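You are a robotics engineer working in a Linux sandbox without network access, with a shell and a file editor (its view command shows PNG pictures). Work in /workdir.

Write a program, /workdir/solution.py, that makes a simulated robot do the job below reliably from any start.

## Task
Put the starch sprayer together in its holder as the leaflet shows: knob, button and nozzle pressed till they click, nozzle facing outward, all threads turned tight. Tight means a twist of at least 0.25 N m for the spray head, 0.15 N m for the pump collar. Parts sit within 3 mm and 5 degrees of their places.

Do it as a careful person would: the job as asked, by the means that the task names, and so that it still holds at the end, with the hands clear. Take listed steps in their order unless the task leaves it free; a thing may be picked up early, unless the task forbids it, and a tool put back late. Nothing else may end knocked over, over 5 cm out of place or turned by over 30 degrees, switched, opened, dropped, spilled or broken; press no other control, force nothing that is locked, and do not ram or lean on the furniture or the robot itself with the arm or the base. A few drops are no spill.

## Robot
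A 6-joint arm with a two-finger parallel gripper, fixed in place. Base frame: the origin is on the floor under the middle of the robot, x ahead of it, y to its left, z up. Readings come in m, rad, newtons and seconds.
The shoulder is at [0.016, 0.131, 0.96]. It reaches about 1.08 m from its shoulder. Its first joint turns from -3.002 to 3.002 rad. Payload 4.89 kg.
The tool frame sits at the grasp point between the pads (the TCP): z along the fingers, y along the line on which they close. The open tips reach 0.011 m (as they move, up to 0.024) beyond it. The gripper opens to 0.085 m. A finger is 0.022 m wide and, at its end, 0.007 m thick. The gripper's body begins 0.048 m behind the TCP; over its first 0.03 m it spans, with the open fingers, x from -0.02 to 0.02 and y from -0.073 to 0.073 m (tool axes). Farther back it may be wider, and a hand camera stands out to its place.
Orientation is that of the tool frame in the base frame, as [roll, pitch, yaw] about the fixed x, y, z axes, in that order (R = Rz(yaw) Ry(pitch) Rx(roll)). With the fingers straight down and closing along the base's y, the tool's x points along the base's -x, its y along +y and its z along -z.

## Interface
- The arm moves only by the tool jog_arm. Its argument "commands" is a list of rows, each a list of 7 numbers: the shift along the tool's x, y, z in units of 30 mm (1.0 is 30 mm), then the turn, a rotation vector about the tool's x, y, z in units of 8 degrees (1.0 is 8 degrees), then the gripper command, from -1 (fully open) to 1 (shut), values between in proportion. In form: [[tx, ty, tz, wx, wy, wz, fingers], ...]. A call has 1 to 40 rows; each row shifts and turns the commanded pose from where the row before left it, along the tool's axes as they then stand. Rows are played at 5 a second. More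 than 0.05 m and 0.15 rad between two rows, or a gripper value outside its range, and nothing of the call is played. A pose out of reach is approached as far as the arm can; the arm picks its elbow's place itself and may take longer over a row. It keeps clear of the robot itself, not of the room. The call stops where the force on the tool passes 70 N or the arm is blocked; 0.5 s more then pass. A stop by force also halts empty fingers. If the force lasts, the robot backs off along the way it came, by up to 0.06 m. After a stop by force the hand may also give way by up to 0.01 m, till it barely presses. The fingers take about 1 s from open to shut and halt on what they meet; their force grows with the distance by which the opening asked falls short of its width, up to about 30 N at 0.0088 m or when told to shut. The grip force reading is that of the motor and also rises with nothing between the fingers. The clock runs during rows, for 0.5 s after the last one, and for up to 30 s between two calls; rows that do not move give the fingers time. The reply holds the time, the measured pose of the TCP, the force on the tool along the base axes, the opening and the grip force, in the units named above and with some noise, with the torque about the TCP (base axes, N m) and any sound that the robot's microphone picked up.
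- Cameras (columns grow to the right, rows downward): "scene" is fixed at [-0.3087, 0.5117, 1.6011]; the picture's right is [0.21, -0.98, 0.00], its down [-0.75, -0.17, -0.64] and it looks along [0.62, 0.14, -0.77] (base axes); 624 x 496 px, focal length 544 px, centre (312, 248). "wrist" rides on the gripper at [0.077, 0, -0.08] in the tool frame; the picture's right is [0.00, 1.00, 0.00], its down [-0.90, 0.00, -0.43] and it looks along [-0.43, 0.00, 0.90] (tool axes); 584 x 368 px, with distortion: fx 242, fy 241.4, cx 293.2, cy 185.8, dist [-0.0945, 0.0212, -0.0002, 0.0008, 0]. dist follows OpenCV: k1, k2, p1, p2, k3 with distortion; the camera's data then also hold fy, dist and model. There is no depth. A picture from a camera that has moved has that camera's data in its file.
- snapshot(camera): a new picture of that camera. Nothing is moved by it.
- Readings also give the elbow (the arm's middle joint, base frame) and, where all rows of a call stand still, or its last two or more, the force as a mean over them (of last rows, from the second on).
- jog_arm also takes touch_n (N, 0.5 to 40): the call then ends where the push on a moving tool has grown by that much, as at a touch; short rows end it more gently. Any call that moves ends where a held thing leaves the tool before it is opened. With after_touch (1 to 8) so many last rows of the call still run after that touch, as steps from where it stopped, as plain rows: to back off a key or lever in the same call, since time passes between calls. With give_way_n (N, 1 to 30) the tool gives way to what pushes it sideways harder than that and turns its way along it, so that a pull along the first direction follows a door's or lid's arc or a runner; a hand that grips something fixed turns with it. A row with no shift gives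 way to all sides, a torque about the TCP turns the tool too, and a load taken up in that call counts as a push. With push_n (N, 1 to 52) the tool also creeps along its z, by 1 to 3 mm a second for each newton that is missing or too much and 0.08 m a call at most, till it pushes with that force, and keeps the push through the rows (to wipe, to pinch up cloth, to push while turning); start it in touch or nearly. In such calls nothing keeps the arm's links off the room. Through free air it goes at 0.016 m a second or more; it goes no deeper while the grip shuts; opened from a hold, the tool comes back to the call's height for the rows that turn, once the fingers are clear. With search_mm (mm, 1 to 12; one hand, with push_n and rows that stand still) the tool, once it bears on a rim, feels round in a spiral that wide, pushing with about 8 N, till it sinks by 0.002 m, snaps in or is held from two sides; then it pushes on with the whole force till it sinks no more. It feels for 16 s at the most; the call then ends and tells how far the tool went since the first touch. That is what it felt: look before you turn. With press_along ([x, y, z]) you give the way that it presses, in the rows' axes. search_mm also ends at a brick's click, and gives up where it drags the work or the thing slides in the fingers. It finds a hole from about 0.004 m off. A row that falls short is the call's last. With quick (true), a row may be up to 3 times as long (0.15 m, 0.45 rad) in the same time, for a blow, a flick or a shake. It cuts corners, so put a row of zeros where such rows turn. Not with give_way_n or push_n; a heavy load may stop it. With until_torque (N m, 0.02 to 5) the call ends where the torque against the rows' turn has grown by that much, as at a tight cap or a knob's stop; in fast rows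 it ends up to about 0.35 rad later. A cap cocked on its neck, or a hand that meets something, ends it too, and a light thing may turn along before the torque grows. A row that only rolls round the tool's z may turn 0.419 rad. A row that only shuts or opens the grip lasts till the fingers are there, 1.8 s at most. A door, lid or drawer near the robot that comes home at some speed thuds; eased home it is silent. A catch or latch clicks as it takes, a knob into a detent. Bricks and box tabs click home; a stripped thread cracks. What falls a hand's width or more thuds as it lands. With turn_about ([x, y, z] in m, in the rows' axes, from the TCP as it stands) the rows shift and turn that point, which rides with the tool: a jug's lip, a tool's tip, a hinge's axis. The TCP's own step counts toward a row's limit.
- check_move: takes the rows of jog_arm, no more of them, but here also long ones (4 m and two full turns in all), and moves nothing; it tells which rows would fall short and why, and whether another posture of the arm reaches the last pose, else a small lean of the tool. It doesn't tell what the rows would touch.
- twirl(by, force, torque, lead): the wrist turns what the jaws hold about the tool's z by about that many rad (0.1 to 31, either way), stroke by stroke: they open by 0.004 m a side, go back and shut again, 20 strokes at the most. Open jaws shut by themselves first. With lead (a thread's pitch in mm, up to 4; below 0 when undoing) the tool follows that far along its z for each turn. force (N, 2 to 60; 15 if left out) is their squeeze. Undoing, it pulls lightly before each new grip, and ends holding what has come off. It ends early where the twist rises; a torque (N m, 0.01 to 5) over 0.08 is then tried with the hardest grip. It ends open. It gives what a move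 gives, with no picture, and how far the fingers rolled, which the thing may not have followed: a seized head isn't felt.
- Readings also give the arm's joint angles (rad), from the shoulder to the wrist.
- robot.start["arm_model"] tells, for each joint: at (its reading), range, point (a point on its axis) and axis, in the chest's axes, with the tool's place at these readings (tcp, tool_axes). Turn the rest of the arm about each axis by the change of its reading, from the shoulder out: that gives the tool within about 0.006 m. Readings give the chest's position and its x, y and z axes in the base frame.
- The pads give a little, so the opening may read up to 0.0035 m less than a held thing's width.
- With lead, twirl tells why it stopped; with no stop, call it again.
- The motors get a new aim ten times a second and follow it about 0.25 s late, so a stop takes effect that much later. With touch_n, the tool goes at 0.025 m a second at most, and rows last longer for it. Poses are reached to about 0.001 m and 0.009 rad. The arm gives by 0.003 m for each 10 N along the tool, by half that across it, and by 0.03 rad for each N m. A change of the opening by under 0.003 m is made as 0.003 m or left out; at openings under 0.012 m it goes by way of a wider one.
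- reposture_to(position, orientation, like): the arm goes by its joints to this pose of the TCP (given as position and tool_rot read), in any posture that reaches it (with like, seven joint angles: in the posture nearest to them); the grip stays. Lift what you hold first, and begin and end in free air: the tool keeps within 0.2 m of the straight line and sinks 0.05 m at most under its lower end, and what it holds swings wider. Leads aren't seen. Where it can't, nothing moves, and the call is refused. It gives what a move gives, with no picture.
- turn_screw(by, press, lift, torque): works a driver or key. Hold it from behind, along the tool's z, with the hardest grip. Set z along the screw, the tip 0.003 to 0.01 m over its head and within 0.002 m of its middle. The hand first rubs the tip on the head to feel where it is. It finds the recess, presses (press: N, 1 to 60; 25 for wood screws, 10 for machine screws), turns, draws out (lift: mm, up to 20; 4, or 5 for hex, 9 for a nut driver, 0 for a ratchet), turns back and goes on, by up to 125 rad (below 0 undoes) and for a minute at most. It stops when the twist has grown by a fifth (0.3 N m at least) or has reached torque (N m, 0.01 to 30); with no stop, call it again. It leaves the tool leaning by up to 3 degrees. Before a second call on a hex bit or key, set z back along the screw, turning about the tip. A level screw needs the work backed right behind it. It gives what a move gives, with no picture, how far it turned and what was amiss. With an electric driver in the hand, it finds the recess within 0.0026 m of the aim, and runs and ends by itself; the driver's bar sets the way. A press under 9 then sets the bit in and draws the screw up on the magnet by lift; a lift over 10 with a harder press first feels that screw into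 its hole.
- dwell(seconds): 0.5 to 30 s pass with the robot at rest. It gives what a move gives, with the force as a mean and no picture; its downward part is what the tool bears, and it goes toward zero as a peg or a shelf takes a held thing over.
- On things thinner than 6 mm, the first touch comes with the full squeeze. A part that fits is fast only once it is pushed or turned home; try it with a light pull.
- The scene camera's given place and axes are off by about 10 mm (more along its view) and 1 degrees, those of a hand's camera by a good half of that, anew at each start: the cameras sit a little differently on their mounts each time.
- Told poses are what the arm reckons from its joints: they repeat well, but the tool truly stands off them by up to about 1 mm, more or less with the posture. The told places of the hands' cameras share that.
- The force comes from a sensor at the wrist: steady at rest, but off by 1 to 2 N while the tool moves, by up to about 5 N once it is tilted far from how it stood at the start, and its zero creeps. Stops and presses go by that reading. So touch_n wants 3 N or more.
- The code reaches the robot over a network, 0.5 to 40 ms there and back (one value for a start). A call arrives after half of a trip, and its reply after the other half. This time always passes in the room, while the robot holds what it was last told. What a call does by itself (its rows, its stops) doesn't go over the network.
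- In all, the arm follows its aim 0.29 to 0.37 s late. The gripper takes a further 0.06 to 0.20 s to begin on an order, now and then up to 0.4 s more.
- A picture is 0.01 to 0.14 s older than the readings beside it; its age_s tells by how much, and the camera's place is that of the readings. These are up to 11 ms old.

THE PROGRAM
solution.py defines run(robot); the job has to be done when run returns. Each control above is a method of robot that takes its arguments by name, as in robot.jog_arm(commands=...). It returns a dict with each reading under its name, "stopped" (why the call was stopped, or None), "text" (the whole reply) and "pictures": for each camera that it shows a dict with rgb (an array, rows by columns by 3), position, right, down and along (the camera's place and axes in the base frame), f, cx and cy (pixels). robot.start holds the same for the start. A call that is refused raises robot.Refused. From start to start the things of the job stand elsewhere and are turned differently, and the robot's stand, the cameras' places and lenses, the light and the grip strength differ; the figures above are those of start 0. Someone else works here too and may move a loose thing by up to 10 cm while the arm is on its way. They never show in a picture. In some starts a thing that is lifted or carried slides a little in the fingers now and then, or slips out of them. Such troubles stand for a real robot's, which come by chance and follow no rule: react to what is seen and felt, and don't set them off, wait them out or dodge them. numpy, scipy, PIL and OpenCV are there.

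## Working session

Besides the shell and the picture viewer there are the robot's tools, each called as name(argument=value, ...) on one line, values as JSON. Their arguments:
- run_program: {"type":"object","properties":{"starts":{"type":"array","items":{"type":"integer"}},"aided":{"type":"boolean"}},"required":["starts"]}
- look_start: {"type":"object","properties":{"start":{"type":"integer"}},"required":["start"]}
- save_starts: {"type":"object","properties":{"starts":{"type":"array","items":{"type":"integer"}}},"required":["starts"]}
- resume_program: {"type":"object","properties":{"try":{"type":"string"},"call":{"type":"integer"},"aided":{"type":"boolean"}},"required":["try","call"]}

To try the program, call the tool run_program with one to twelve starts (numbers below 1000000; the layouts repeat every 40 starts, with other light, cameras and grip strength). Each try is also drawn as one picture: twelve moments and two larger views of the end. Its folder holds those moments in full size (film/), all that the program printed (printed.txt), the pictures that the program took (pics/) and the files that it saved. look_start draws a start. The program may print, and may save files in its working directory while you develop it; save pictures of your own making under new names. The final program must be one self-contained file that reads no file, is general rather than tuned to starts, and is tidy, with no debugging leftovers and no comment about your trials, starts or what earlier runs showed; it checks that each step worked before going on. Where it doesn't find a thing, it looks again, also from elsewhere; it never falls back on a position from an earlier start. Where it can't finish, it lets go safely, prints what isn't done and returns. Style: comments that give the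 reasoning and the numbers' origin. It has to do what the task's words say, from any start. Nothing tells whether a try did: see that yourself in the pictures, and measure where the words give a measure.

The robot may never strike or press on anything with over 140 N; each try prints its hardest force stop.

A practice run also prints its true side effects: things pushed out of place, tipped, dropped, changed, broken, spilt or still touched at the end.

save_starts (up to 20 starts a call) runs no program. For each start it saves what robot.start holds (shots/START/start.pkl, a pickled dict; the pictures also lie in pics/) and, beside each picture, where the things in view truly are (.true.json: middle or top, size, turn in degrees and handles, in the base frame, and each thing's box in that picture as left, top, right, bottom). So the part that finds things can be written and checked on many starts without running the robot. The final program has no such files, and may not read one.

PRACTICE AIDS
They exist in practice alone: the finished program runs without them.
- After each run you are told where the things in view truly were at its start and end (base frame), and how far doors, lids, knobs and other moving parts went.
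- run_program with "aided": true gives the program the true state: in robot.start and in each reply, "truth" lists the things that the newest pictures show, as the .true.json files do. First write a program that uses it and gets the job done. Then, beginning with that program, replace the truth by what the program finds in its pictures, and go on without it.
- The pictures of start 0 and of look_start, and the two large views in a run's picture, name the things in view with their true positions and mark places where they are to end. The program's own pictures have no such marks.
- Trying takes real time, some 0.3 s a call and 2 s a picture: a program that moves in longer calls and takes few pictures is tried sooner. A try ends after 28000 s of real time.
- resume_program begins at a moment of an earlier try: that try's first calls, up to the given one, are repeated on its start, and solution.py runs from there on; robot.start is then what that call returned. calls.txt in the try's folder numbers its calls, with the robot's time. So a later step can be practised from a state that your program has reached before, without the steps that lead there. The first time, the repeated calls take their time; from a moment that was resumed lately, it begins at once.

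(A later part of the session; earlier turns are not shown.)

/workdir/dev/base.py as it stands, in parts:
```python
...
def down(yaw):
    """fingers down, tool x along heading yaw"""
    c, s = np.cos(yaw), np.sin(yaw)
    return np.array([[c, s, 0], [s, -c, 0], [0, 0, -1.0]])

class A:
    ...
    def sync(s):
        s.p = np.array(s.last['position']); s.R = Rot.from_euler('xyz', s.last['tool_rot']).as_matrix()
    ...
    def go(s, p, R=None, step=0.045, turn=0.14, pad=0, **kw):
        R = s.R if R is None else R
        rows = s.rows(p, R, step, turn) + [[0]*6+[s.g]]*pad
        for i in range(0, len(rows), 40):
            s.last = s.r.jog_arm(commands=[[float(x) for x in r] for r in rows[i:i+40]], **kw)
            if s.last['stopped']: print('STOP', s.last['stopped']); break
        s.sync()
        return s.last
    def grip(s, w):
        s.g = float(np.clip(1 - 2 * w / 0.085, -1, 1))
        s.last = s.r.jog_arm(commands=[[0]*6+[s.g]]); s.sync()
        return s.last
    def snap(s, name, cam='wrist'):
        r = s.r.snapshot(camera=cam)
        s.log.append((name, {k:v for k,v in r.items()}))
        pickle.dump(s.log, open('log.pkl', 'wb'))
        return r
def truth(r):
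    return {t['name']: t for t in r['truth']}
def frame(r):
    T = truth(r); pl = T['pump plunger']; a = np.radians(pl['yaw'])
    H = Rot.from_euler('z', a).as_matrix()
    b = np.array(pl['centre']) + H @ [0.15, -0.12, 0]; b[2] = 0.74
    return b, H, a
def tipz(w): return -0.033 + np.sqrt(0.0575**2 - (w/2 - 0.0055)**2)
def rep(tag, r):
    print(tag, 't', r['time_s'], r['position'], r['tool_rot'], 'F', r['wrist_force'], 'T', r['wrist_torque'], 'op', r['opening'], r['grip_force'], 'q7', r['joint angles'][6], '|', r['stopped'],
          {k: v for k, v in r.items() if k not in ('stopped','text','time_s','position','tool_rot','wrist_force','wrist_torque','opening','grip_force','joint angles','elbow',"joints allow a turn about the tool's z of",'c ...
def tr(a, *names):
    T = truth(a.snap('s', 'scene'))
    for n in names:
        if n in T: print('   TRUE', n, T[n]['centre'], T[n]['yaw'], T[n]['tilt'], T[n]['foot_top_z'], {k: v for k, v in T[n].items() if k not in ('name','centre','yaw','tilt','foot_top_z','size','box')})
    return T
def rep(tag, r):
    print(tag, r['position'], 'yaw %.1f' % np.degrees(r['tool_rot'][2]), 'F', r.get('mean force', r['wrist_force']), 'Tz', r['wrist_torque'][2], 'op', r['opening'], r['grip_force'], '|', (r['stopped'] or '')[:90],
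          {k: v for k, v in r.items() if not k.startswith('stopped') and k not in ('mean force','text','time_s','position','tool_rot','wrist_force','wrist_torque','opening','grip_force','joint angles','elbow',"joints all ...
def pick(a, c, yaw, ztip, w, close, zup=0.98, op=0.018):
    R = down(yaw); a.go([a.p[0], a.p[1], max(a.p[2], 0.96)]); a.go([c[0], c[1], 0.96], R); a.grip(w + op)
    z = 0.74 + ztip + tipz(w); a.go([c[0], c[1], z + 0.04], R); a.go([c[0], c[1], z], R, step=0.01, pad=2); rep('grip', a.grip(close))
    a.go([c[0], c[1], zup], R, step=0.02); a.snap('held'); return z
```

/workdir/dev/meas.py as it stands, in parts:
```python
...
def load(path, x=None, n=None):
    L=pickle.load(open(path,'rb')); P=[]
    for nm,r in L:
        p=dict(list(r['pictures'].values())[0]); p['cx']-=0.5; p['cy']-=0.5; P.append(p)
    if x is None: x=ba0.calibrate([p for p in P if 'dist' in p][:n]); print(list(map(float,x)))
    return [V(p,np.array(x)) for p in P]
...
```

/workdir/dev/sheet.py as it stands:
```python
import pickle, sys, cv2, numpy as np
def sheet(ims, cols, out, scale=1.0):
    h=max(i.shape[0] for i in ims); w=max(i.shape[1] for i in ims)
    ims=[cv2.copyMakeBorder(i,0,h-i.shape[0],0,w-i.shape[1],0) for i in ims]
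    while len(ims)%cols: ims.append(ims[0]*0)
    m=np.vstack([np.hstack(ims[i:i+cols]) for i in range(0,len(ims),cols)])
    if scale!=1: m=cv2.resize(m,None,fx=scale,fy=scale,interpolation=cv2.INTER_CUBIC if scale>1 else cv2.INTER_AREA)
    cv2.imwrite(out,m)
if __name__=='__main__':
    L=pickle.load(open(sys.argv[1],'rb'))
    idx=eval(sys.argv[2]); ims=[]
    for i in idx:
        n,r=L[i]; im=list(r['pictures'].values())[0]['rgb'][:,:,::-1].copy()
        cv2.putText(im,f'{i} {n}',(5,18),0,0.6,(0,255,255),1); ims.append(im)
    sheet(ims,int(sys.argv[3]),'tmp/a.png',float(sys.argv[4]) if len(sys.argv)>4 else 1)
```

resume_program(try="runs/012_start41", call=122, aided=true)

```text
start 41: the program ran to its end; ended at 367 s after 67 calls; force stops 0; side effects: sp knob is still touched; picture: runs/013_start41/film.png
truly, at the start (base frame, m): dip tube middle [0.22, 0.853, 0.791], turned 45.0 degrees; sealing ring middle [0.405, 0.625, 0.756], turned 0.0 degrees; pump barrel middle [0.257, 0.583, 0.785], turned -96.0 degrees; pump plunger middle [0.145, 0.83, 0.8], turned 0.0 degrees; spray head middle [0.42, 0.835, 0.765], turned 171.0 degrees; pump collar middle [0.308, 0.852, 0.749], turned 180.0 degrees; pump knob middle [0.335, 0.596, 0.75], turned -44.0 degrees; thumb button middle [0.44, 0.54, 0.749], turned -156.0 degrees; spray nozzle middle [0.182, 0.564, 0.75], turned -82.0 degrees
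truly, at the end (base frame, m): sealing ring middle [0.404, 0.625, 0.756], turned 0.0 degrees; pump plunger middle [0.145, 0.83, 0.8], turned 0.0 degrees; spray head middle [0.296, 0.716, 0.867], turned -98.0 degrees; pump collar middle [0.295, 0.71, 0.889], turned 66.0 degrees; pump knob middle [0.295, 0.71, 0.909], turned -44.0 degrees; thumb button middle [0.44, 0.54, 0.749], turned -156.0 degrees; spray nozzle middle [0.182, 0.564, 0.75], turned -82.0 degrees; starch bottle middle [0.295, 0.71, 0.803], turned 1.0 degrees; leaflet middle [0.315, 1.029, 0.873], turned 0.0 degrees; blue plug middle [0.02, 0.776, 0.746], turned 0.0 degrees; brown plug middle [-0.046, 0.776, 0.746], turned 0.0 degrees; brown lead middle [-0.08, 0.703, 0.743]
long as the tool got
ins [0.2949, 0.7102, 0.9279] yaw -90.0 F [-0.2, 0.4, 0.9] Tz 0.01 op 0.0356 37.7 | stopped in row 27: the force on the tool changed by as much as was asked; the commanded po 
   TRUE pump knob [0.295, 0.709, 0.91] -44.0 0 [0.899, 0.92] {}
   TRUE pump plunger [0.145, 0.83, 0.8] 0.0 0 [0.746, 0.854] {}
press [0.2949, 0.7102, 0.9279] yaw -90.0 F [-0.15, 0.21, 2.81] Tz 0.02 op 0.0356 38.1 |  
   TRUE pump knob [0.295, 0.709, 0.909] -44.0 0 [0.899, 0.92] {}
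press [0.2949, 0.7102, 0.9278] yaw -90.0 F [-0.25, 0.02, 4.87] Tz 0.02 op 0.0356 38.0 |  
   TRUE pump knob [0.295, 0.709, 0.909] -44.0 0 [0.899, 0.92] {}
press [0.295, 0.7103, 0.9278] yaw -90.0 F [-0.42, -0.28, 6.79] Tz 0.02 op 0.0356 38.0 |  
   TRUE pump knob [0.295, 0.71, 0.909] -44.0 0 [0.899, 0.92] {}
press [0.295, 0.7104, 0.9278] yaw -90.0 F [-0.63, -0.54, 8.57] Tz 0.01 op 0.0356 38.2 |  
   TRUE pump knob [0.295, 0.71, 0.909] -44.0 0 [0.899, 0.92] {}
press [0.295, 0.7104, 0.9277] yaw -90.0 F [-0.82, -0.93, 10.49] Tz 0.01 op 0.0356 37.9 |  
   TRUE pump knob [0.295, 0.71, 0.909] -44.0 0 [0.899, 0.92] {}
press [0.2948, 0.7103, 0.9277] yaw -90.0 F [0.45, -0.19, 12.26] Tz 0.01 op 0.0356 38.2 |  
   TRUE pump knob [0.295, 0.71, 0.909] -44.0 0 [0.899, 0.92] {}
press [0.295, 0.7104, 0.9277] yaw -90.0 F [-0.68, -1.16, 14.31] Tz 0.0 op 0.0356 38.3 |  
   TRUE pump knob [0.295, 0.71, 0.909] -44.0 0 [0.899, 0.92] {}
press [0.2951, 0.7105, 0.9277] yaw -90.0 F [-1.28, -1.76, 16.28] Tz -0.02 op 0.0356 37.9 |  
   TRUE pump knob [0.295, 0.71, 0.909] -44.0 0 [0.899, 0.92] {}
press [0.2949, 0.7104, 0.9277] yaw -90.0 F [0.07, -0.89, 18.04] Tz -0.01 op 0.0356 37.6 |  
   TRUE pump knob [0.295, 0.71, 0.909] -44.0 0 [0.899, 0.92] {}
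press [0.2951, 0.7105, 0.9277] yaw -90.0 F [-1.29, -2.1, 20.14] Tz -0.02 op 0.0356 38.3 |  
   TRUE pump knob [0.295, 0.71, 0.909] -44.0 0 [0.899, 0.92] {}
press [0.2949, 0.7104, 0.9277] yaw -90.1 F [-0.17, -1.44, 21.76] Tz -0.02 op 0.0356 38.4 |  
   TRUE pump knob [0.295, 0.71, 0.909] -44.0 0 [0.899, 0.92] {}
press [0.2951, 0.7105, 0.9277] yaw -90.1 F [-1.58, -2.68, 23.87] Tz -0.05 op 0.0356 38.5 |  
   TRUE pump knob [0.295, 0.71, 0.909] -44.0 0 [0.899, 0.92] {}
press [0.295, 0.7104, 0.9276] yaw -90.1 F [-0.43, -2.05, 25.6] Tz -0.04 op 0.0356 38.4 |  
   TRUE pump knob [0.295, 0.71, 0.909] -44.0 0 [0.899, 0.92] {}
press [0.2951, 0.7105, 0.9276] yaw -90.1 F [-2.0, -3.36, 27.73] Tz -0.06 op 0.0356 38.3 |  
   TRUE pump knob [0.295, 0.71, 0.909] -44.0 0 [0.899, 0.92] {}
```

```bash
cd /workdir && head -20 runs/013_start41/printed.txt | cut -c1-220; paste <(sed -n 88,104p runs/012_start41/calls.txt) <(sed -n 88,104p runs/013_start41/calls.txt) | head -20
```

```text
grip [0.308, 0.8522, 0.7677] yaw -0.2 F [0.19, -0.03, 0.86] Tz 0.02 op 0.04 39.7 |  
STOP stopped in row 22: the force on the tool changed by as much as was asked; the commanded pose now lies on the row's line, as far along as the tool got
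ins [0.2951, 0.7104, 0.9126] yaw -90.3 F [0.0, -0.4, 0.7] Tz 0.01 op 0.0392 37.0 | stopped in row 22: the force on the tool changed by as much as was asked; the commanded po 
   TRUE pump collar [0.295, 0.71, 0.896] 80.0 0 [0.886, 0.905] {}
twirl [0.2952, 0.7108, 0.9101] yaw 106.1 F [0.2, -0.16, 0.75] Tz 0.01 op 0.0583 0.0 |  {'fingers rolled': 6.004, 'strokes': 3}
   TRUE pump collar [0.295, 0.71, 0.893] 96.0 0 [0.883, 0.902] {}
   TRUE spray head [0.296, 0.715, 0.867] -101.0 0 [0.842, 0.892] {}
twirl [0.2948, 0.7104, 0.9092] yaw 114.0 F [-0.79, -0.3, 0.58] Tz 0.01 op 0.0583 0.1 |  {'fingers rolled': 3.002, 'strokes': 3}
   TRUE pump collar [0.295, 0.71, 0.891] -75.0 0 [0.882, 0.901] {}
   TRUE spray head [0.296, 0.716, 0.867] -101.0 0 [0.842, 0.892] {}
twirl [0.2946, 0.7105, 0.9083] yaw 122.1 F [0.13, -0.6, 0.36] Tz 0.0 op 0.0583 0.1 |  {'fingers rolled': 3.002, 'strokes': 3}
   TRUE pump collar [0.295, 0.71, 0.89] 114.0 0 [0.88, 0.899] {}
   TRUE spray head [0.296, 0.716, 0.867] -101.0 0 [0.842, 0.892] {}
twirl [0.2947, 0.7106, 0.9081] yaw -165.2 F [-0.03, -0.19, 0.11] Tz 0.01 op 0.0583 0.2 | the twist at the wrist rose to the torque asked for {'fingers rolled': 0.541, 'strokes': 3}
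   TRUE pump collar [0.295, 0.71, 0.889] 67.0 0 [0.88, 0.899] {}
   TRUE spray head [0.296, 0.715, 0.867] -98.0 0 [0.842, 0.892] {}
grip [0.3346, 0.5963, 0.7695] yaw -90.5 F [0.03, -0.22, 0.49] Tz 0.01 op 0.0356 38.2 |  
STOP stopped in row 27: the force on the tool changed by as much as was asked; the commanded pose now lies on the row's line, as far along as the tool got
ins [0.2949, 0.7102, 0.9279] yaw -90.0 F [-0.2, 0.4, 0.9] Tz 0.01 op 0.0356 37.7 | stopped in row 27: the force on the tool changed by as much as was asked; the commanded po 
   TRUE pump knob [0.295, 0.709, 0.91] -44.0 0 [0.899, 0.92] {}
88 159.9 s snapshot	88 155.8 s snapshot
89 160.8 s jog_arm	89 156.6 s jog_arm
90 162.5 s jog_arm	90 158.3 s jog_arm
91 163.8 s jog_arm	91 159.6 s jog_arm
92 164.8 s jog_arm	92 160.7 s jog_arm
93 166.7 s jog_arm	93 162.5 s jog_arm
94 168.2 s jog_arm	94 163.8 s jog_arm
95 170.7 s jog_arm	95 166.3 s jog_arm
96 170.7 s snapshot	96 166.3 s snapshot
97 170.7 s snapshot	97 166.3 s snapshot
98 173.4 s jog_arm	98 169.0 s jog_arm
99 174.9 s jog_arm	99 170.5 s jog_arm
100 174.9 s snapshot	100 170.5 s snapshot
101 180.6 s jog_arm	101 176.6 s jog_arm
102 180.6 s snapshot	102 176.6 s snapshot
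103 180.6 s snapshot	103 176.6 s snapshot
104 181.5 s jog_arm	104 177.6 s jog_arm
```

```bash
cd /workdir
cat > dev/e10.py <<'E'
def run(robot):
    a = A(robot); T = truth(robot.start); b = np.array([0.2950, 0.7102, 0.74]); Y = -np.pi/2; R0 = down(Y)
    def press(n, name):
        for k in range(n):
            r = robot.jog_arm(commands=[[0, 0, 1.5/30, 0, 0, 0, a.g]] + [[0]*6+[a.g]]*2)
            print('  ', r['position'][2], r['mean force'], r['stopped'], r.get('sound'), [k for k in r if 'sound' in k or 'hear' in k or 'micro' in k], r['text'][r['text'].find('chest axes')+60:].replace('\n', ';')[-80:])
            if r['mean force'][2] > 36: break
        a.last = r; a.sync(); tr(a, name)
        robot.jog_arm(commands=[[0, 0, -0.5, 0, 0, 0, a.g]])
    for n, zt, cl in [('dip tube', 0.097, 0.034), ('sealing ring', 0.013, 0.034)]:
        z = pick(a, T[n]['centre'], Y, zt, 0.04, cl, 1.0)
        a.go([b[0], b[1], 1.0], R0, step=0.02); a.go([b[0], b[1], 0.892], R0, step=0.01, pad=2); a.go([b[0], b[1], 0.878], R0, step=0.001, touch_n=4)
        a.go(a.p + [0, 0, 0.001]); a.grip(0.055); tr(a, n)
    h = T['spray head']; hy = np.radians(h['yaw']); c = np.array(h['centre']) + 0.0055 * np.array([np.cos(hy), np.sin(hy), 0])
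    z = pick(a, c, hy, 0.033, 0.032, 0.02)
    a.go([b[0], b[1], 0.96], R0, step=0.02); R1 = down(0); a.go(a.p, R1); a.go([b[0], b[1], z + 0.125], R1, step=0.01, pad=2)
    rep('ins', a.go([b[0], b[1], z + 0.09], R1, step=0.002, touch_n=4)); tr(a, 'spray head')
    r = robot.twirl(by=14, force=20, torque=0.35, lead=4); rep('twirl', r); tr(a, 'spray head', 'starch bottle')
    a.last = r; a.sync(); a.g = 1 - 2 * 0.0476 / 0.085; a.go(a.p + [0, 0, 0.05]); a.go(a.p, R0); a.snap('head')
    z = pick(a, T['pump barrel']['centre'], Y, 0.085, 0.03, 0.022, 1.02)
    a.go([b[0], b[1], 1.02], R0, step=0.02); a.go([b[0], b[1], z + 0.158], R0, step=0.01, pad=2); a.snap('over')
    rep('ins', a.go([b[0], b[1], z + 0.05], R0, step=0.004, touch_n=4))
    a.go(a.p + [0, 0, 0.001]); a.grip(0.045); tr(a, 'pump barrel'); a.go(a.p + [0, 0, 0.04]); a.snap('barrel')
    z = pick(a, T['pump plunger']['centre'], Y, 0.102, 0.008, 0.0, 1.04)
    a.go([b[0], b[1], 1.04], R0, step=0.02); a.go([b[0], b[1], z + 0.158], R0, step=0.01, pad=2); a.snap('over')
    rep('ins', a.go([b[0], b[1], z + 0.05], R0, step=0.004, touch_n=4))
    a.go(a.p + [0, 0, 0.001]); a.grip(0.03); tr(a, 'pump plunger'); a.go(a.p + [0, 0, 0.04]); a.snap('plunger')
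    z = pick(a, T['pump collar']['centre'], 0, 0.005, 0.04, 0.03, 1.0)
    a.go([b[0], b[1], 1.0], R0, step=0.02); a.go([b[0], b[1], z + 0.185], R0, step=0.01, pad=2); a.snap('over')
    rep('ins', a.go([b[0], b[1], z + 0.12], R0, step=0.002, touch_n=4)); tr(a, 'pump collar')
    r = robot.twirl(by=15.0, force=20, torque=0.2, lead=3); rep('twirl', r); tr(a, 'pump collar', 'spray head')
    a.last = r; a.sync(); a.g = 1 - 2 * 0.056 / 0.085; a.go(a.p + [0, 0, 0.06]); a.go(a.p, R0); a.snap('collar')
    z = pick(a, T['pump knob']['centre'], np.pi, 0.006, 0.036, 0.026, 1.0)
    a.go([b[0], b[1], 1.0], R0, step=0.02); a.go([b[0], b[1], z + 0.182], R0, step=0.01, pad=2); a.snap('over')
    rep('ins', a.go([b[0], b[1], z + 0.15], R0, step=0.001, touch_n=4)); tr(a, 'pump knob', 'pump plunger')
    press(20, 'pump knob'); a.grip(0.055); a.go(a.p + [0, 0, 0.04]); T2 = tr(a, 'pump knob', 'spray head'); a.snap('knob')
    hy = np.radians(T2['spray head']['yaw']); ex = np.array([np.cos(hy), np.sin(hy), 0])
    z = pick(a, T['thumb button']['centre'], Y, 0.010, 0.018, 0.008, 1.0); t = b - 0.05 * ex; R1 = down(hy + np.pi)
    a.go([t[0], t[1], 1.0], R1, step=0.02); a.go([t[0], t[1], z + 0.135], R1, step=0.01, pad=2); a.snap('over')
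    rep('ins', a.go([t[0], t[1], z + 0.11], R1, step=0.001, touch_n=4)); tr(a, 'thumb button'); a.snap('in')
    press(20, 'thumb button'); a.grip(0.03); a.go(a.p + [0, 0, 0.04]); tr(a, 'thumb button'); a.snap('button')
    h = T['spray nozzle']; ny = np.radians(h['yaw']); c = np.array(h['centre']) - 0.0045 * np.array([np.cos(ny), np.sin(ny), 0])
    z = pick(a, c, ny, 0.007, 0.019, 0.008, 1.0); t = b + 0.055 * ex; R1 = down(hy)
    a.go([t[0], t[1], 1.0], R1, step=0.02); a.go([t[0], t[1], z + 0.148], R1, step=0.01, pad=2); a.snap('over')
    rep('ins', a.go([t[0], t[1], z + 0.12], R1, step=0.001, touch_n=4)); tr(a, 'spray nozzle'); a.snap('in')
    press(20, 'spray nozzle'); a.grip(0.03); a.go(a.p + [0, 0, 0.04]); tr(a, 'spray nozzle', 'spray head', 'starch bottle'); a.snap('nozzle')
    a.go(a.p + [0, 0, 0.05]); a.grip(0.085); a.go(b + [0, -0.03, 0.25], R0 @ Rot.from_rotvec([0, -0.5, 0]).as_matrix()); a.snap('end')
E
sed -i "s/if s.last\['stopped'\]: print('STOP', s.last\['stopped'\]); break/if s.last['stopped']:\n                if 'as much as was asked' not in s.last['stopped']: print('STOP', s.last['stopped'])\n                break/" dev/base.py
cat dev/base.py dev/e10.py > solution.py
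```

```text
(no output)
```

run_program(starts=[81], aided=true)

```text
start 81: the program ran to its end; ended at 409 s after 216 calls; force stops 0; side effects: none; picture: runs/014_start81/film.png
truly, at the start (base frame, m): dip tube middle [0.22, 0.853, 0.791], turned 45.0 degrees; sealing ring middle [0.405, 0.625, 0.756], turned 0.0 degrees; pump barrel middle [0.257, 0.583, 0.785], turned -96.0 degrees; pump plunger middle [0.145, 0.83, 0.8], turned 0.0 degrees; spray head middle [0.42, 0.835, 0.765], turned 171.0 degrees; pump collar middle [0.308, 0.852, 0.749], turned 180.0 degrees; pump knob middle [0.335, 0.596, 0.75], turned -44.0 degrees; thumb button middle [0.44, 0.54, 0.749], turned -156.0 degrees; spray nozzle middle [0.182, 0.564, 0.75], turned -82.0 degrees
truly, at the end (base frame, m): sealing ring middle [0.396, 0.624, 0.756], turned 1.0 degrees; spray head middle [0.29, 0.709, 0.867], turned 2.0 degrees; pump collar middle [0.295, 0.709, 0.89], turned 84.0 degrees; pump knob middle [0.296, 0.71, 0.919], turned 45.0 degrees; thumb button middle [0.246, 0.708, 0.87], turned 117.0 degrees; spray nozzle middle [0.355, 0.711, 0.883], turned 2.0 degrees; starch bottle middle [0.295, 0.709, 0.803], turned 1.0 degrees; leaflet middle [0.315, 1.029, 0.873], turned 0.0 degrees; blue plug middle [0.02, 0.776, 0.746], turned 0.0 degrees; brown plug middle [-0.046, 0.776, 0.746], turned 0.0 degrees
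946 [-1.66, -2.48, 17.52] None None [] 2, -0.0005, 1.0]]
   0.8945 [-2.22, -1.21, 21.07] None None [] 2, -0.0005, 1.0]]
   0.8944 [-2.48, -1.54, 23.24] None None [] 3, -0.0006, 1.0]]
   0.8924 [-2.11, -1.61, 23.01] None None [] 2, -0.0006, 1.0]]
   0.8921 [-2.61, -1.57, 24.46] None None [] 3, -0.0006, 1.0]]
   0.8921 [-2.98, -2.2, 26.82] None None [] 3, -0.0007, 1.0]]
   0.8919 [-3.35, -2.94, 30.55] None None [] 3, -0.0008, 1.0]]
   0.8919 [-3.65, -1.46, 32.55] None None [] 4, -0.0008, 1.0]]
   0.8918 [-3.97, -4.12, 36.36] None None [] , -0.001, 1.0]]
   TRUE thumb button [0.245, 0.711, 0.869] 116.0 0 [0.86, 0.879] {}
   TRUE thumb button [0.246, 0.71, 0.87] 116.0 0 [0.86, 0.879] {}
grip [0.1814, 0.5684, 0.7713] yaw -81.8 F [-0.32, 0.49, 0.04] Tz 0.0 op 0.0188 27.8 |  
ins [0.3498, 0.7111, 0.9136] yaw 1.1 F [-0.1, 0.5, 0.2] Tz 0.0 op 0.0188 27.9 | stopped in row 10: the force on the tool changed by as much as was asked; the commanded po 
   TRUE spray nozzle [0.354, 0.711, 0.893] 1.0 0 [0.882, 0.903] {}
   0.9125 [1.42, 0.4, 0.88] None None [] 0]]
   0.9119 [1.14, 0.19, 2.55] None None [] 001, 1.0]]
   0.911 [0.84, 0.06, 4.07] None None [] 1, -0.0001, 1.0]]
   0.9105 [1.06, 0.11, 5.03] None None [] 1, -0.0002, 1.0]]
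   0.9093 [0.88, -0.44, 6.47] None None [] 1, -0.0002, 1.0]]
   0.9089 [1.09, -0.48, 8.54] None None [] 1, -0.0002, 1.0]]
   0.9086 [1.35, -0.76, 10.2] None None [] 1, -0.0003, 1.0]]
   0.9081 [1.68, -0.88, 12.01] None None [] 1, -0.0003, 1.0]]
   0.9076 [1.99, -1.18, 13.64] None None [] 1, -0.0004, 1.0]]
   0.9071 [2.0, -0.4, 15.46] None None [] 1, -0.0004, 1.0]]
   0.9034 [1.26, -0.17, 11.98] None None ['heard'] 1, -0.0003, 1.0]];heard: snap
   0.9033 [1.67, 0.91, 14.53] None None [] 1, -0.0003, 1.0]]
   0.9031 [1.97, 0.9, 16.19] None None [] 1, -0.0004, 1.0]]
   0.903 [2.8, -0.7, 18.15] None None [] 1, -0.0004, 1.0]]
   0.9019 [3.13, -0.29, 20.23] None None [] 1, -0.0005, 1.0]]
   0.9006 [3.07, -1.37, 20.51] None None [] 2, -0.0005, 1.0]]
   0.8986 [3.23, -1.21, 20.37] None None [] 2, -0.0005, 1.0]]
   0.8975 [4.21, -0.93, 20.78] None None [] 1, -0.0005, 1.0]]
   0.8963 [3.42, -1.83, 20.71] None None [] 2, -0.0005, 1.0]]
   0.894 [4.3, -0.77, 20.03] None None [] 1, -0.0005, 1.0]]
   TRUE spray nozzle [0.358, 0.712, 0.882] 2.0 1 [0.871, 0.892] {}
   TRUE spray nozzle [0.355, 0.711, 0.883] 2.0 2 [0.872, 0.894] {}
   TRUE spray head [0.29, 0.709, 0.867] 2.0 0 [0.842, 0.892] {}
   TRUE starch bottle [0.295, 0.709, 0.803] 1.0 0 [0.746, 0.861] {}
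```

```bash
cd /workdir; head -64 runs/014_start81/printed.txt | sed 's/None None \[\].*//; s/stopped in row.*//' | cut -c1-170; python3 -c "
import pickle
L=pickle.load(open('runs/014_start81/log.pkl','rb')); print([(i,n) for i,(n,r) in enumerate(L) if n!='s'])"
```

```text
grip [0.2196, 0.8535, 0.86] yaw -90.3 F [0.31, 0.11, 0.27] Tz -0.01 op 0.0384 15.9 |  
   TRUE dip tube [0.295, 0.71, 0.803] 44.0 0 [0.752, 0.854] {}
grip [0.4052, 0.6247, 0.7757] yaw -90.3 F [-0.11, 0.23, 0.61] Tz -0.02 op 0.0344 0.5 |  
   TRUE sealing ring [0.396, 0.624, 0.756] 1.0 0 [0.753, 0.759] {}
grip [0.4152, 0.8361, 0.7968] yaw 170.8 F [0.11, 0.06, 0.43] Tz -0.02 op 0.0316 27.6 |  
ins [0.2945, 0.71, 0.9071] yaw 0.1 F [-0.2, 0.1, 0.6] Tz -0.01 op 0.0316 27.1 | 
   TRUE spray head [0.291, 0.71, 0.875] 0.0 0 [0.85, 0.901] {}
twirl [0.2951, 0.7103, 0.9002] yaw -145.8 F [-0.18, 0.19, -0.27] Tz -0.01 op 0.0476 0.0 | the twist at the wrist rose to the torque asked for {'fingers rolled': 12.671, '
   TRUE spray head [0.289, 0.71, 0.867] 2.0 0 [0.842, 0.892] {}
   TRUE starch bottle [0.295, 0.71, 0.803] 2.0 0 [0.746, 0.861] {}
grip [0.2568, 0.583, 0.8496] yaw -90.0 F [0.16, 0.79, 0.84] Tz -0.01 op 0.0291 26.9 |  
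ins [0.2951, 0.7105, 0.9158] yaw -90.0 F [0.2, 0.0, 0.6] Tz -0.01 op 0.0291 27.7 | 
   TRUE pump barrel [0.296, 0.71, 0.85] -96.0 0 [0.804, 0.895] {}
grip [0.1444, 0.83, 0.8659] yaw -90.0 F [0.03, 0.44, -0.25] Tz -0.02 op 0.0088 27.5 |  
ins [0.2946, 0.7107, 0.93] yaw -90.0 F [0.2, 0.0, 0.2] Tz -0.01 op 0.0088 27.9 | 
   TRUE pump plunger [0.295, 0.71, 0.864] 0.0 0 [0.81, 0.918] {}
grip [0.3074, 0.8521, 0.7674] yaw 0.1 F [0.11, 0.29, -0.24] Tz -0.02 op 0.04 25.9 |  
ins [0.2948, 0.71, 0.9135] yaw -90.0 F [-0.7, 0.4, 0.6] Tz -0.01 op 0.04 26.0 | 
   TRUE pump collar [0.295, 0.71, 0.896] 90.0 0 [0.886, 0.905] {}
twirl [0.2947, 0.7101, 0.908] yaw -108.3 F [-0.29, 0.13, -0.07] Tz -0.02 op 0.0604 0.1 | the twist at the wrist rose to the torque asked for {'fingers rolled': 12.689, 's
   TRUE pump collar [0.295, 0.71, 0.89] 84.0 0 [0.88, 0.899] {}
   TRUE spray head [0.289, 0.71, 0.867] 3.0 0 [0.842, 0.892] {}
grip [0.3349, 0.5957, 0.7697] yaw 179.9 F [-0.2, 0.41, 0.63] Tz -0.01 op 0.0356 23.4 |  
ins [0.2944, 0.71, 0.9394] yaw -90.3 F [0.0, 0.7, 1.1] Tz -0.01 op 0.0356 22.7 | 
   TRUE pump knob [0.295, 0.71, 0.92] 45.0 0 [0.909, 0.93] {}
   0.9392 [-0.26, 0.89, 3.99] 
   0.9391 [-0.27, 0.7, 6.08] 
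   0.939 [-0.36, 0.5, 8.04] 
   0.9388 [-0.47, 0.1, 11.65] 
   0.9388 [-0.03, 0.13, 13.55] 
   0.9387 [-0.71, 0.33, 16.79] 
   0.9377 [-0.35, 0.96, 17.24] None None ['heard'] 2, -0.0004, 1.0]];heard: snap
   0.9377 [-1.03, 0.37, 20.19] 
   0.9377 [-0.74, 0.91, 22.7] 
   0.937 [-0.55, 0.29, 25.09] 
   0.9363 [-0.45, -0.39, 25.09] 
   0.9348 [-0.56, 0.2, 24.91] 
   0.933 [-0.25, 0.22, 25.28] 
   0.9315 [0.05, 0.36, 25.7] 
   0.9303 [-0.18, 0.18, 25.71] 
   0.9288 [-0.36, -0.07, 25.45] 
   0.9273 [-0.56, 0.16, 24.86] 
   0.9258 [-0.5, 0.0, 24.9] 
   0.9245 [-0.63, 0.01, 25.08] 
   0.9231 [-0.67, 0.13, 25.09] 
   TRUE pump knob [0.296, 0.711, 0.918] 45.0 0 [0.908, 0.929] {}
   TRUE pump knob [0.295, 0.709, 0.919] 45.0 0 [0.908, 0.929] {}
   TRUE spray head [0.289, 0.709, 0.867] 1.0 0 [0.842, 0.892] {}
grip [0.4394, 0.5396, 0.7745] yaw -90.3 F [0.12, 0.65, 0.15] Tz 0.0 op 0.0172 21.9 |  
ins [0.2445, 0.7091, 0.8961] yaw -178.9 F [0.2, 0.3, 0.9] Tz -0.01 op 0.0172 22.9 | 
   TRUE thumb button [0.245, 0.709, 0.871] 116.0 1 [0.861, 0.881] {}
   0.8959 [-0.24, 0.03, 3.72] 
   0.8958 [-0.41, -0.41, 6.03] 
   0.8956 [-0.75, 0.0, 7.92] 
   0.8946 [-2.01, 0.07, 9.91] None None ['heard'] 1, -0.0003, 1.0]];heard: snap
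   0.8946 [-1.1, -1.38, 11.76] 
   0.8946 [-1.63, -0.24, 15.47] 
   0.8946 [-1.66, -2.48, 17.52] 
   0.8945 [-2.22, -1.21, 21.07] 
   0.8944 [-2.48, -1.54, 23.24] 
   0.8924 [-2.11, -1.61, 23.01] 
   0.8921 [-2.61, -1.57, 24.46] 
   0.8921 [-2.98, -2.2, 26.82] 
   0.8919 [-3.35, -2.94, 30.55] 
[(0, 'held'), (2, 'held'), (4, 'held'), (7, 'head'), (8, 'held'), (9, 'over'), (11, 'barrel'), (12, 'held'), (13, 'over'), (15, 'plunger'), (16, 'held'), (17, 'over'), (20, 'collar'), (21, 'held'), (22, 'over'), (26, 'knob'), (27, 'held'), (28, 'over'), (30, 'in'), (33, 'button'), (34, 'held'), (35, 'over'), (37, 'in'), (40, 'nozzle'), (41, 'end')]
```

```bash
cd /workdir
sed -n 12,22p runs/014_start81/calls.txt | tr '\n' ';'; python3 dev/sheet.py runs/014_start81/log.pkl "[2,4,7,9,11,13,15,17,20,22,28,35,40,41,34]" 3
```

```text
12 23.6 s jog_arm;13 24.8 s jog_arm;14 24.8 s snapshot;15 25.9 s jog_arm;16 27.3 s jog_arm;17 28.8 s jog_arm;18 30.2 s jog_arm;19 32.0 s jog_arm;20 33.3 s jog_arm;21 36.3 s jog_arm;22 36.3 s snapshot;
```

View /workdir/tmp/a.png

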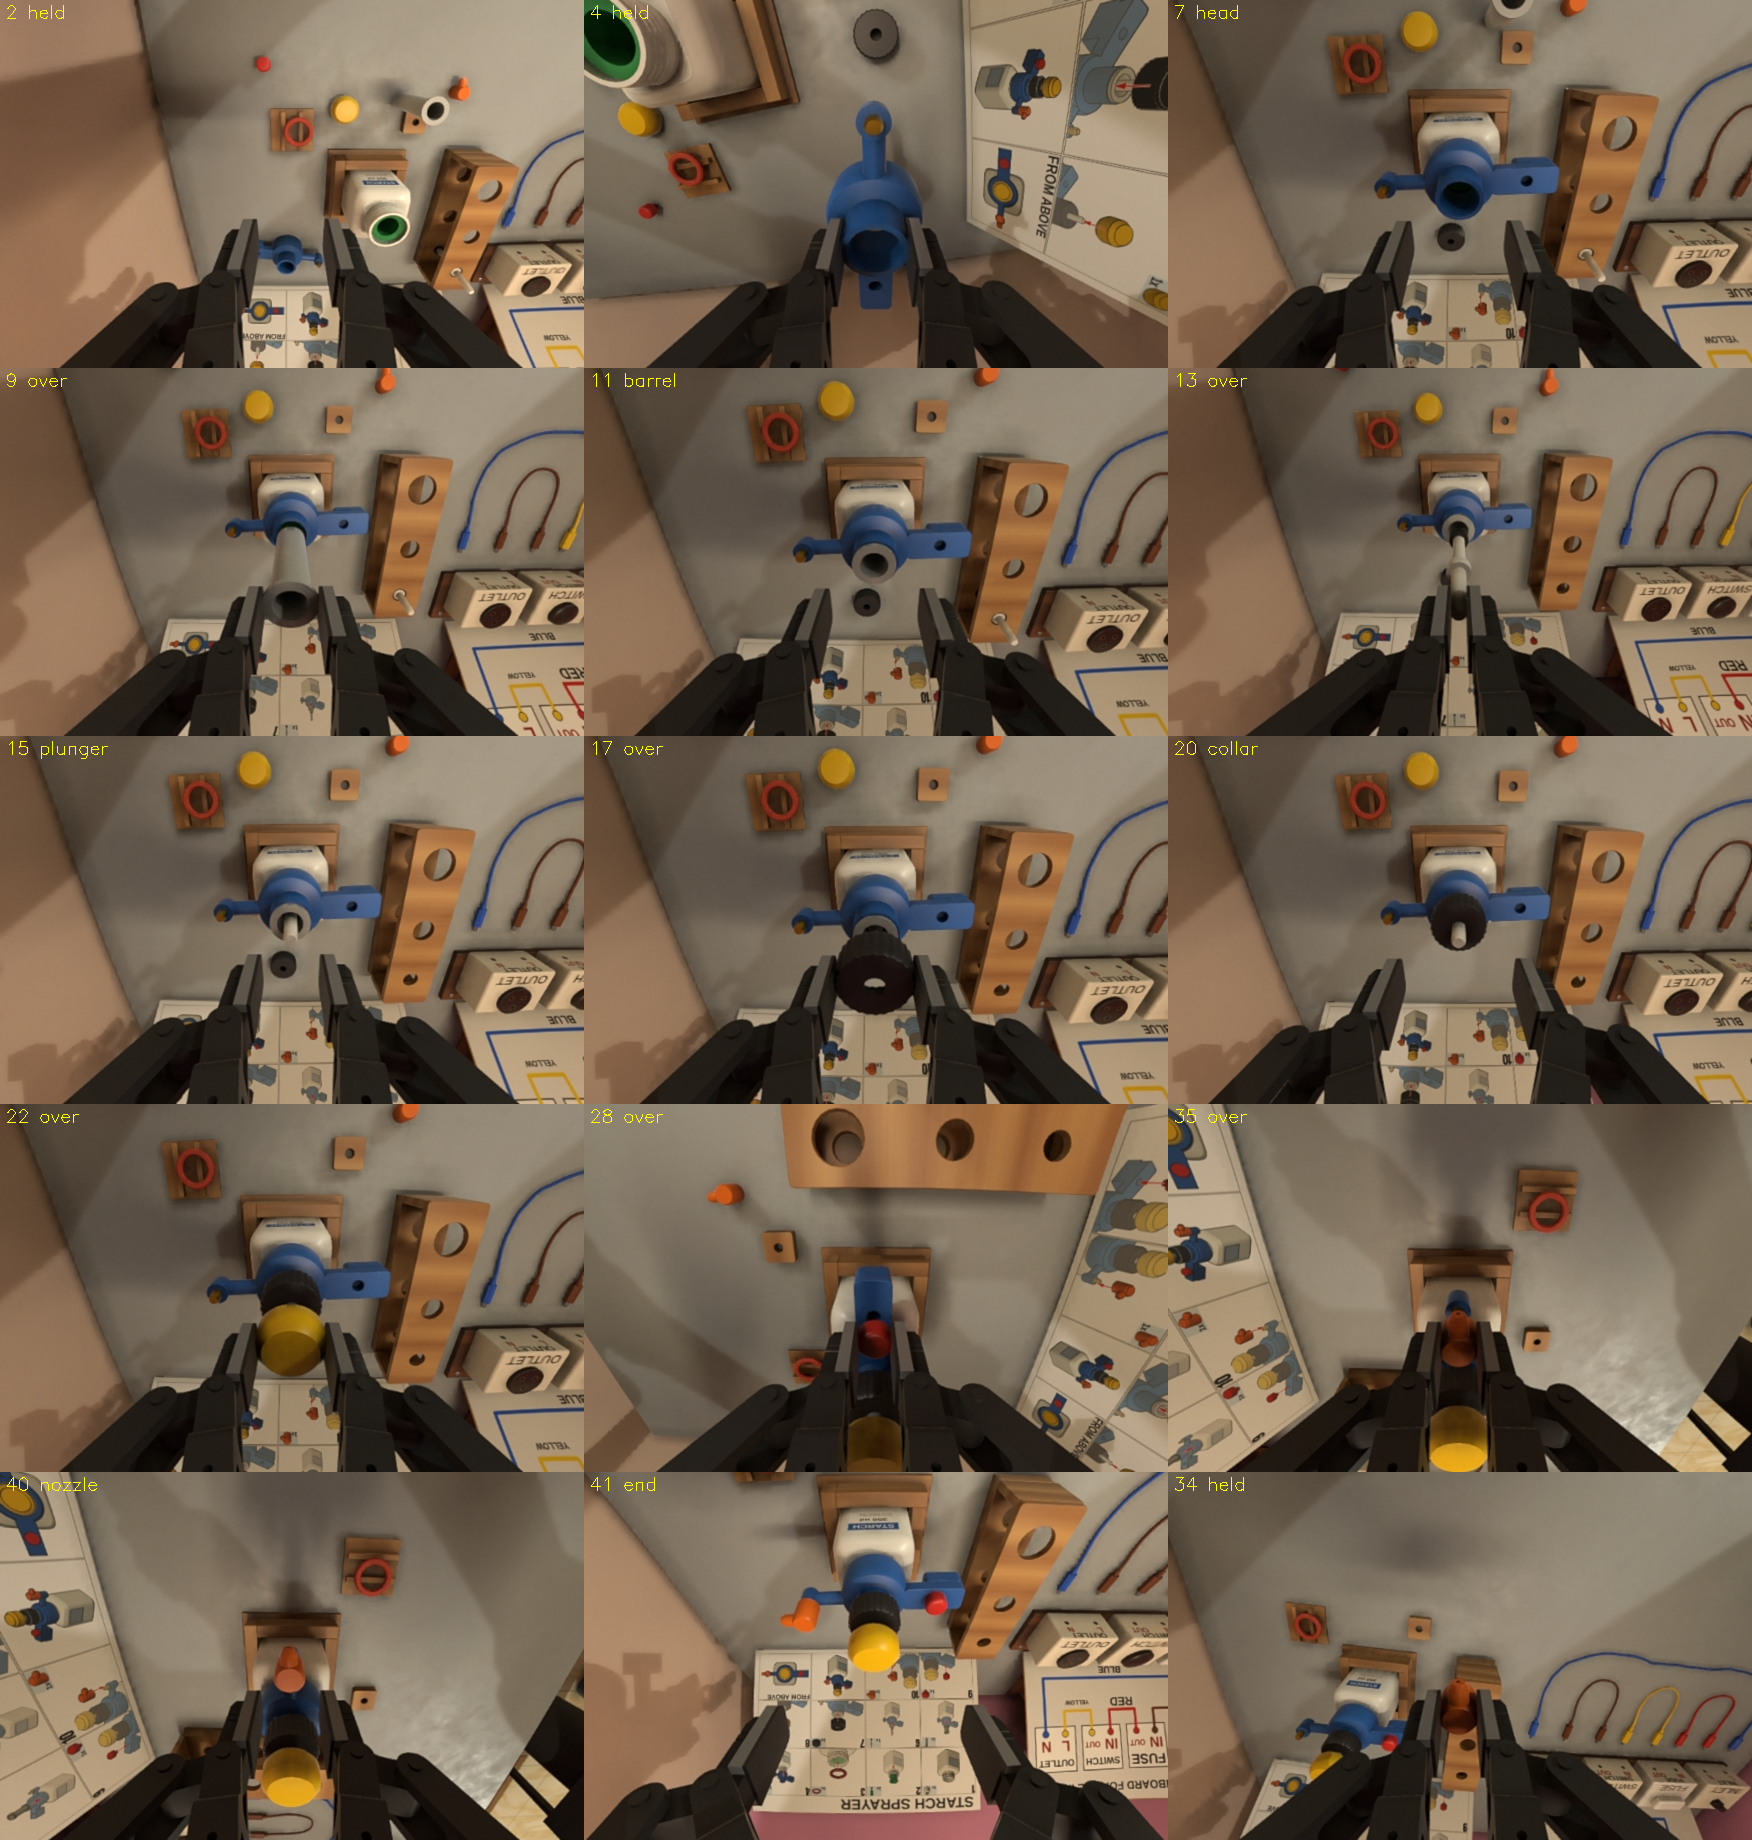

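```bash
cd /workdir && cat > dev/e11.py <<'E'
def run(robot):
    a = A(robot); b, H, yaw = frame(robot.start); Y = yaw - np.pi/2; R0 = down(Y)
    def now(n):
        t = truth(a.last).get(n); return (t['centre'], t['yaw'], t['tilt']) if t else None
    a.go(b + H @ [0.1, -0.1, 0.25], R0)
    for mode, close in [('out', 0.030), ('wall', 0.0), ('out', 0.026), ('wall', 0.0), ('wall', 0.004)]:
        c = np.array(now('sealing ring')[0])
        if abs(c[2] - 0.756) > 0.002: print('ring off', c); break
        if mode == 'wall': c = c + H @ [0.0143, 0, 0]; w = 0.011; a.grip(0.019)
        else: w = 0.03; a.grip(0.055)
        z = 0.74 + 0.0148 + tipz(w)
        a.go([c[0], c[1], z + 0.03], R0); a.go([c[0], c[1], z], R0, step=0.005, pad=2); r = a.grip(close); o = (r['opening'], r['grip_force'], r['mean force'])
        if mode == 'wall' and close == 0.004 or mode == 'out': a.snap(mode)
        r = a.go([c[0], c[1], 0.92], R0, step=0.02); h = now('sealing ring')
        r = a.go([c[0] - 0.1, c[1], 0.92], R0, step=0.02); r = a.go([c[0], c[1], 0.92], R0, step=0.02)
        print(mode, close, o, c.round(3), h, now('sealing ring'), r['opening'], r.get('heard'))
        a.go([c[0], c[1], z + 0.001], R0, step=0.02); a.grip(0.019 if mode == 'wall' else 0.055); a.go(a.p + [0, 0, 0.03])
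    a.go(a.p + [0, 0, 0.18])
    for k in range(6):
        c = np.array(now('pump plunger')[0])
        if now('pump plunger')[2] > 4 or abs(c[2] - 0.8) > 0.003: print('plunger off', now('pump plunger')); break
        z = 0.74 + 0.099 + tipz(0.009); a.grip(0.025)
        a.go([c[0], c[1], 0.95], R0); a.go([c[0], c[1], z], R0, step=0.02, pad=2); r = a.grip(0); o = (r['opening'], r['grip_force']); p0 = a.p.copy(); out = []
        for q in ([c[0], c[1], 1.0], [c[0] + 0.1, c[1] - 0.15, 1.0], [c[0], c[1], 1.0]):
            r = a.go(q, R0, step=0.02); n = now('pump plunger'); out.append((np.round((np.array(n[0]) - c - (a.p - p0)) * 1000).tolist(), n[2], r.get('heard')))
        print('plunger', o, out)
        if r['opening'] < 0.005: continue
        a.go([c[0], c[1], z + 0.001], R0, step=0.02, touch_n=5); a.grip(0.025); a.go(a.p + [0, 0, 0.03])
E
cat dev/base.py dev/e11.py > solution.py
```

```text
(no output)
```

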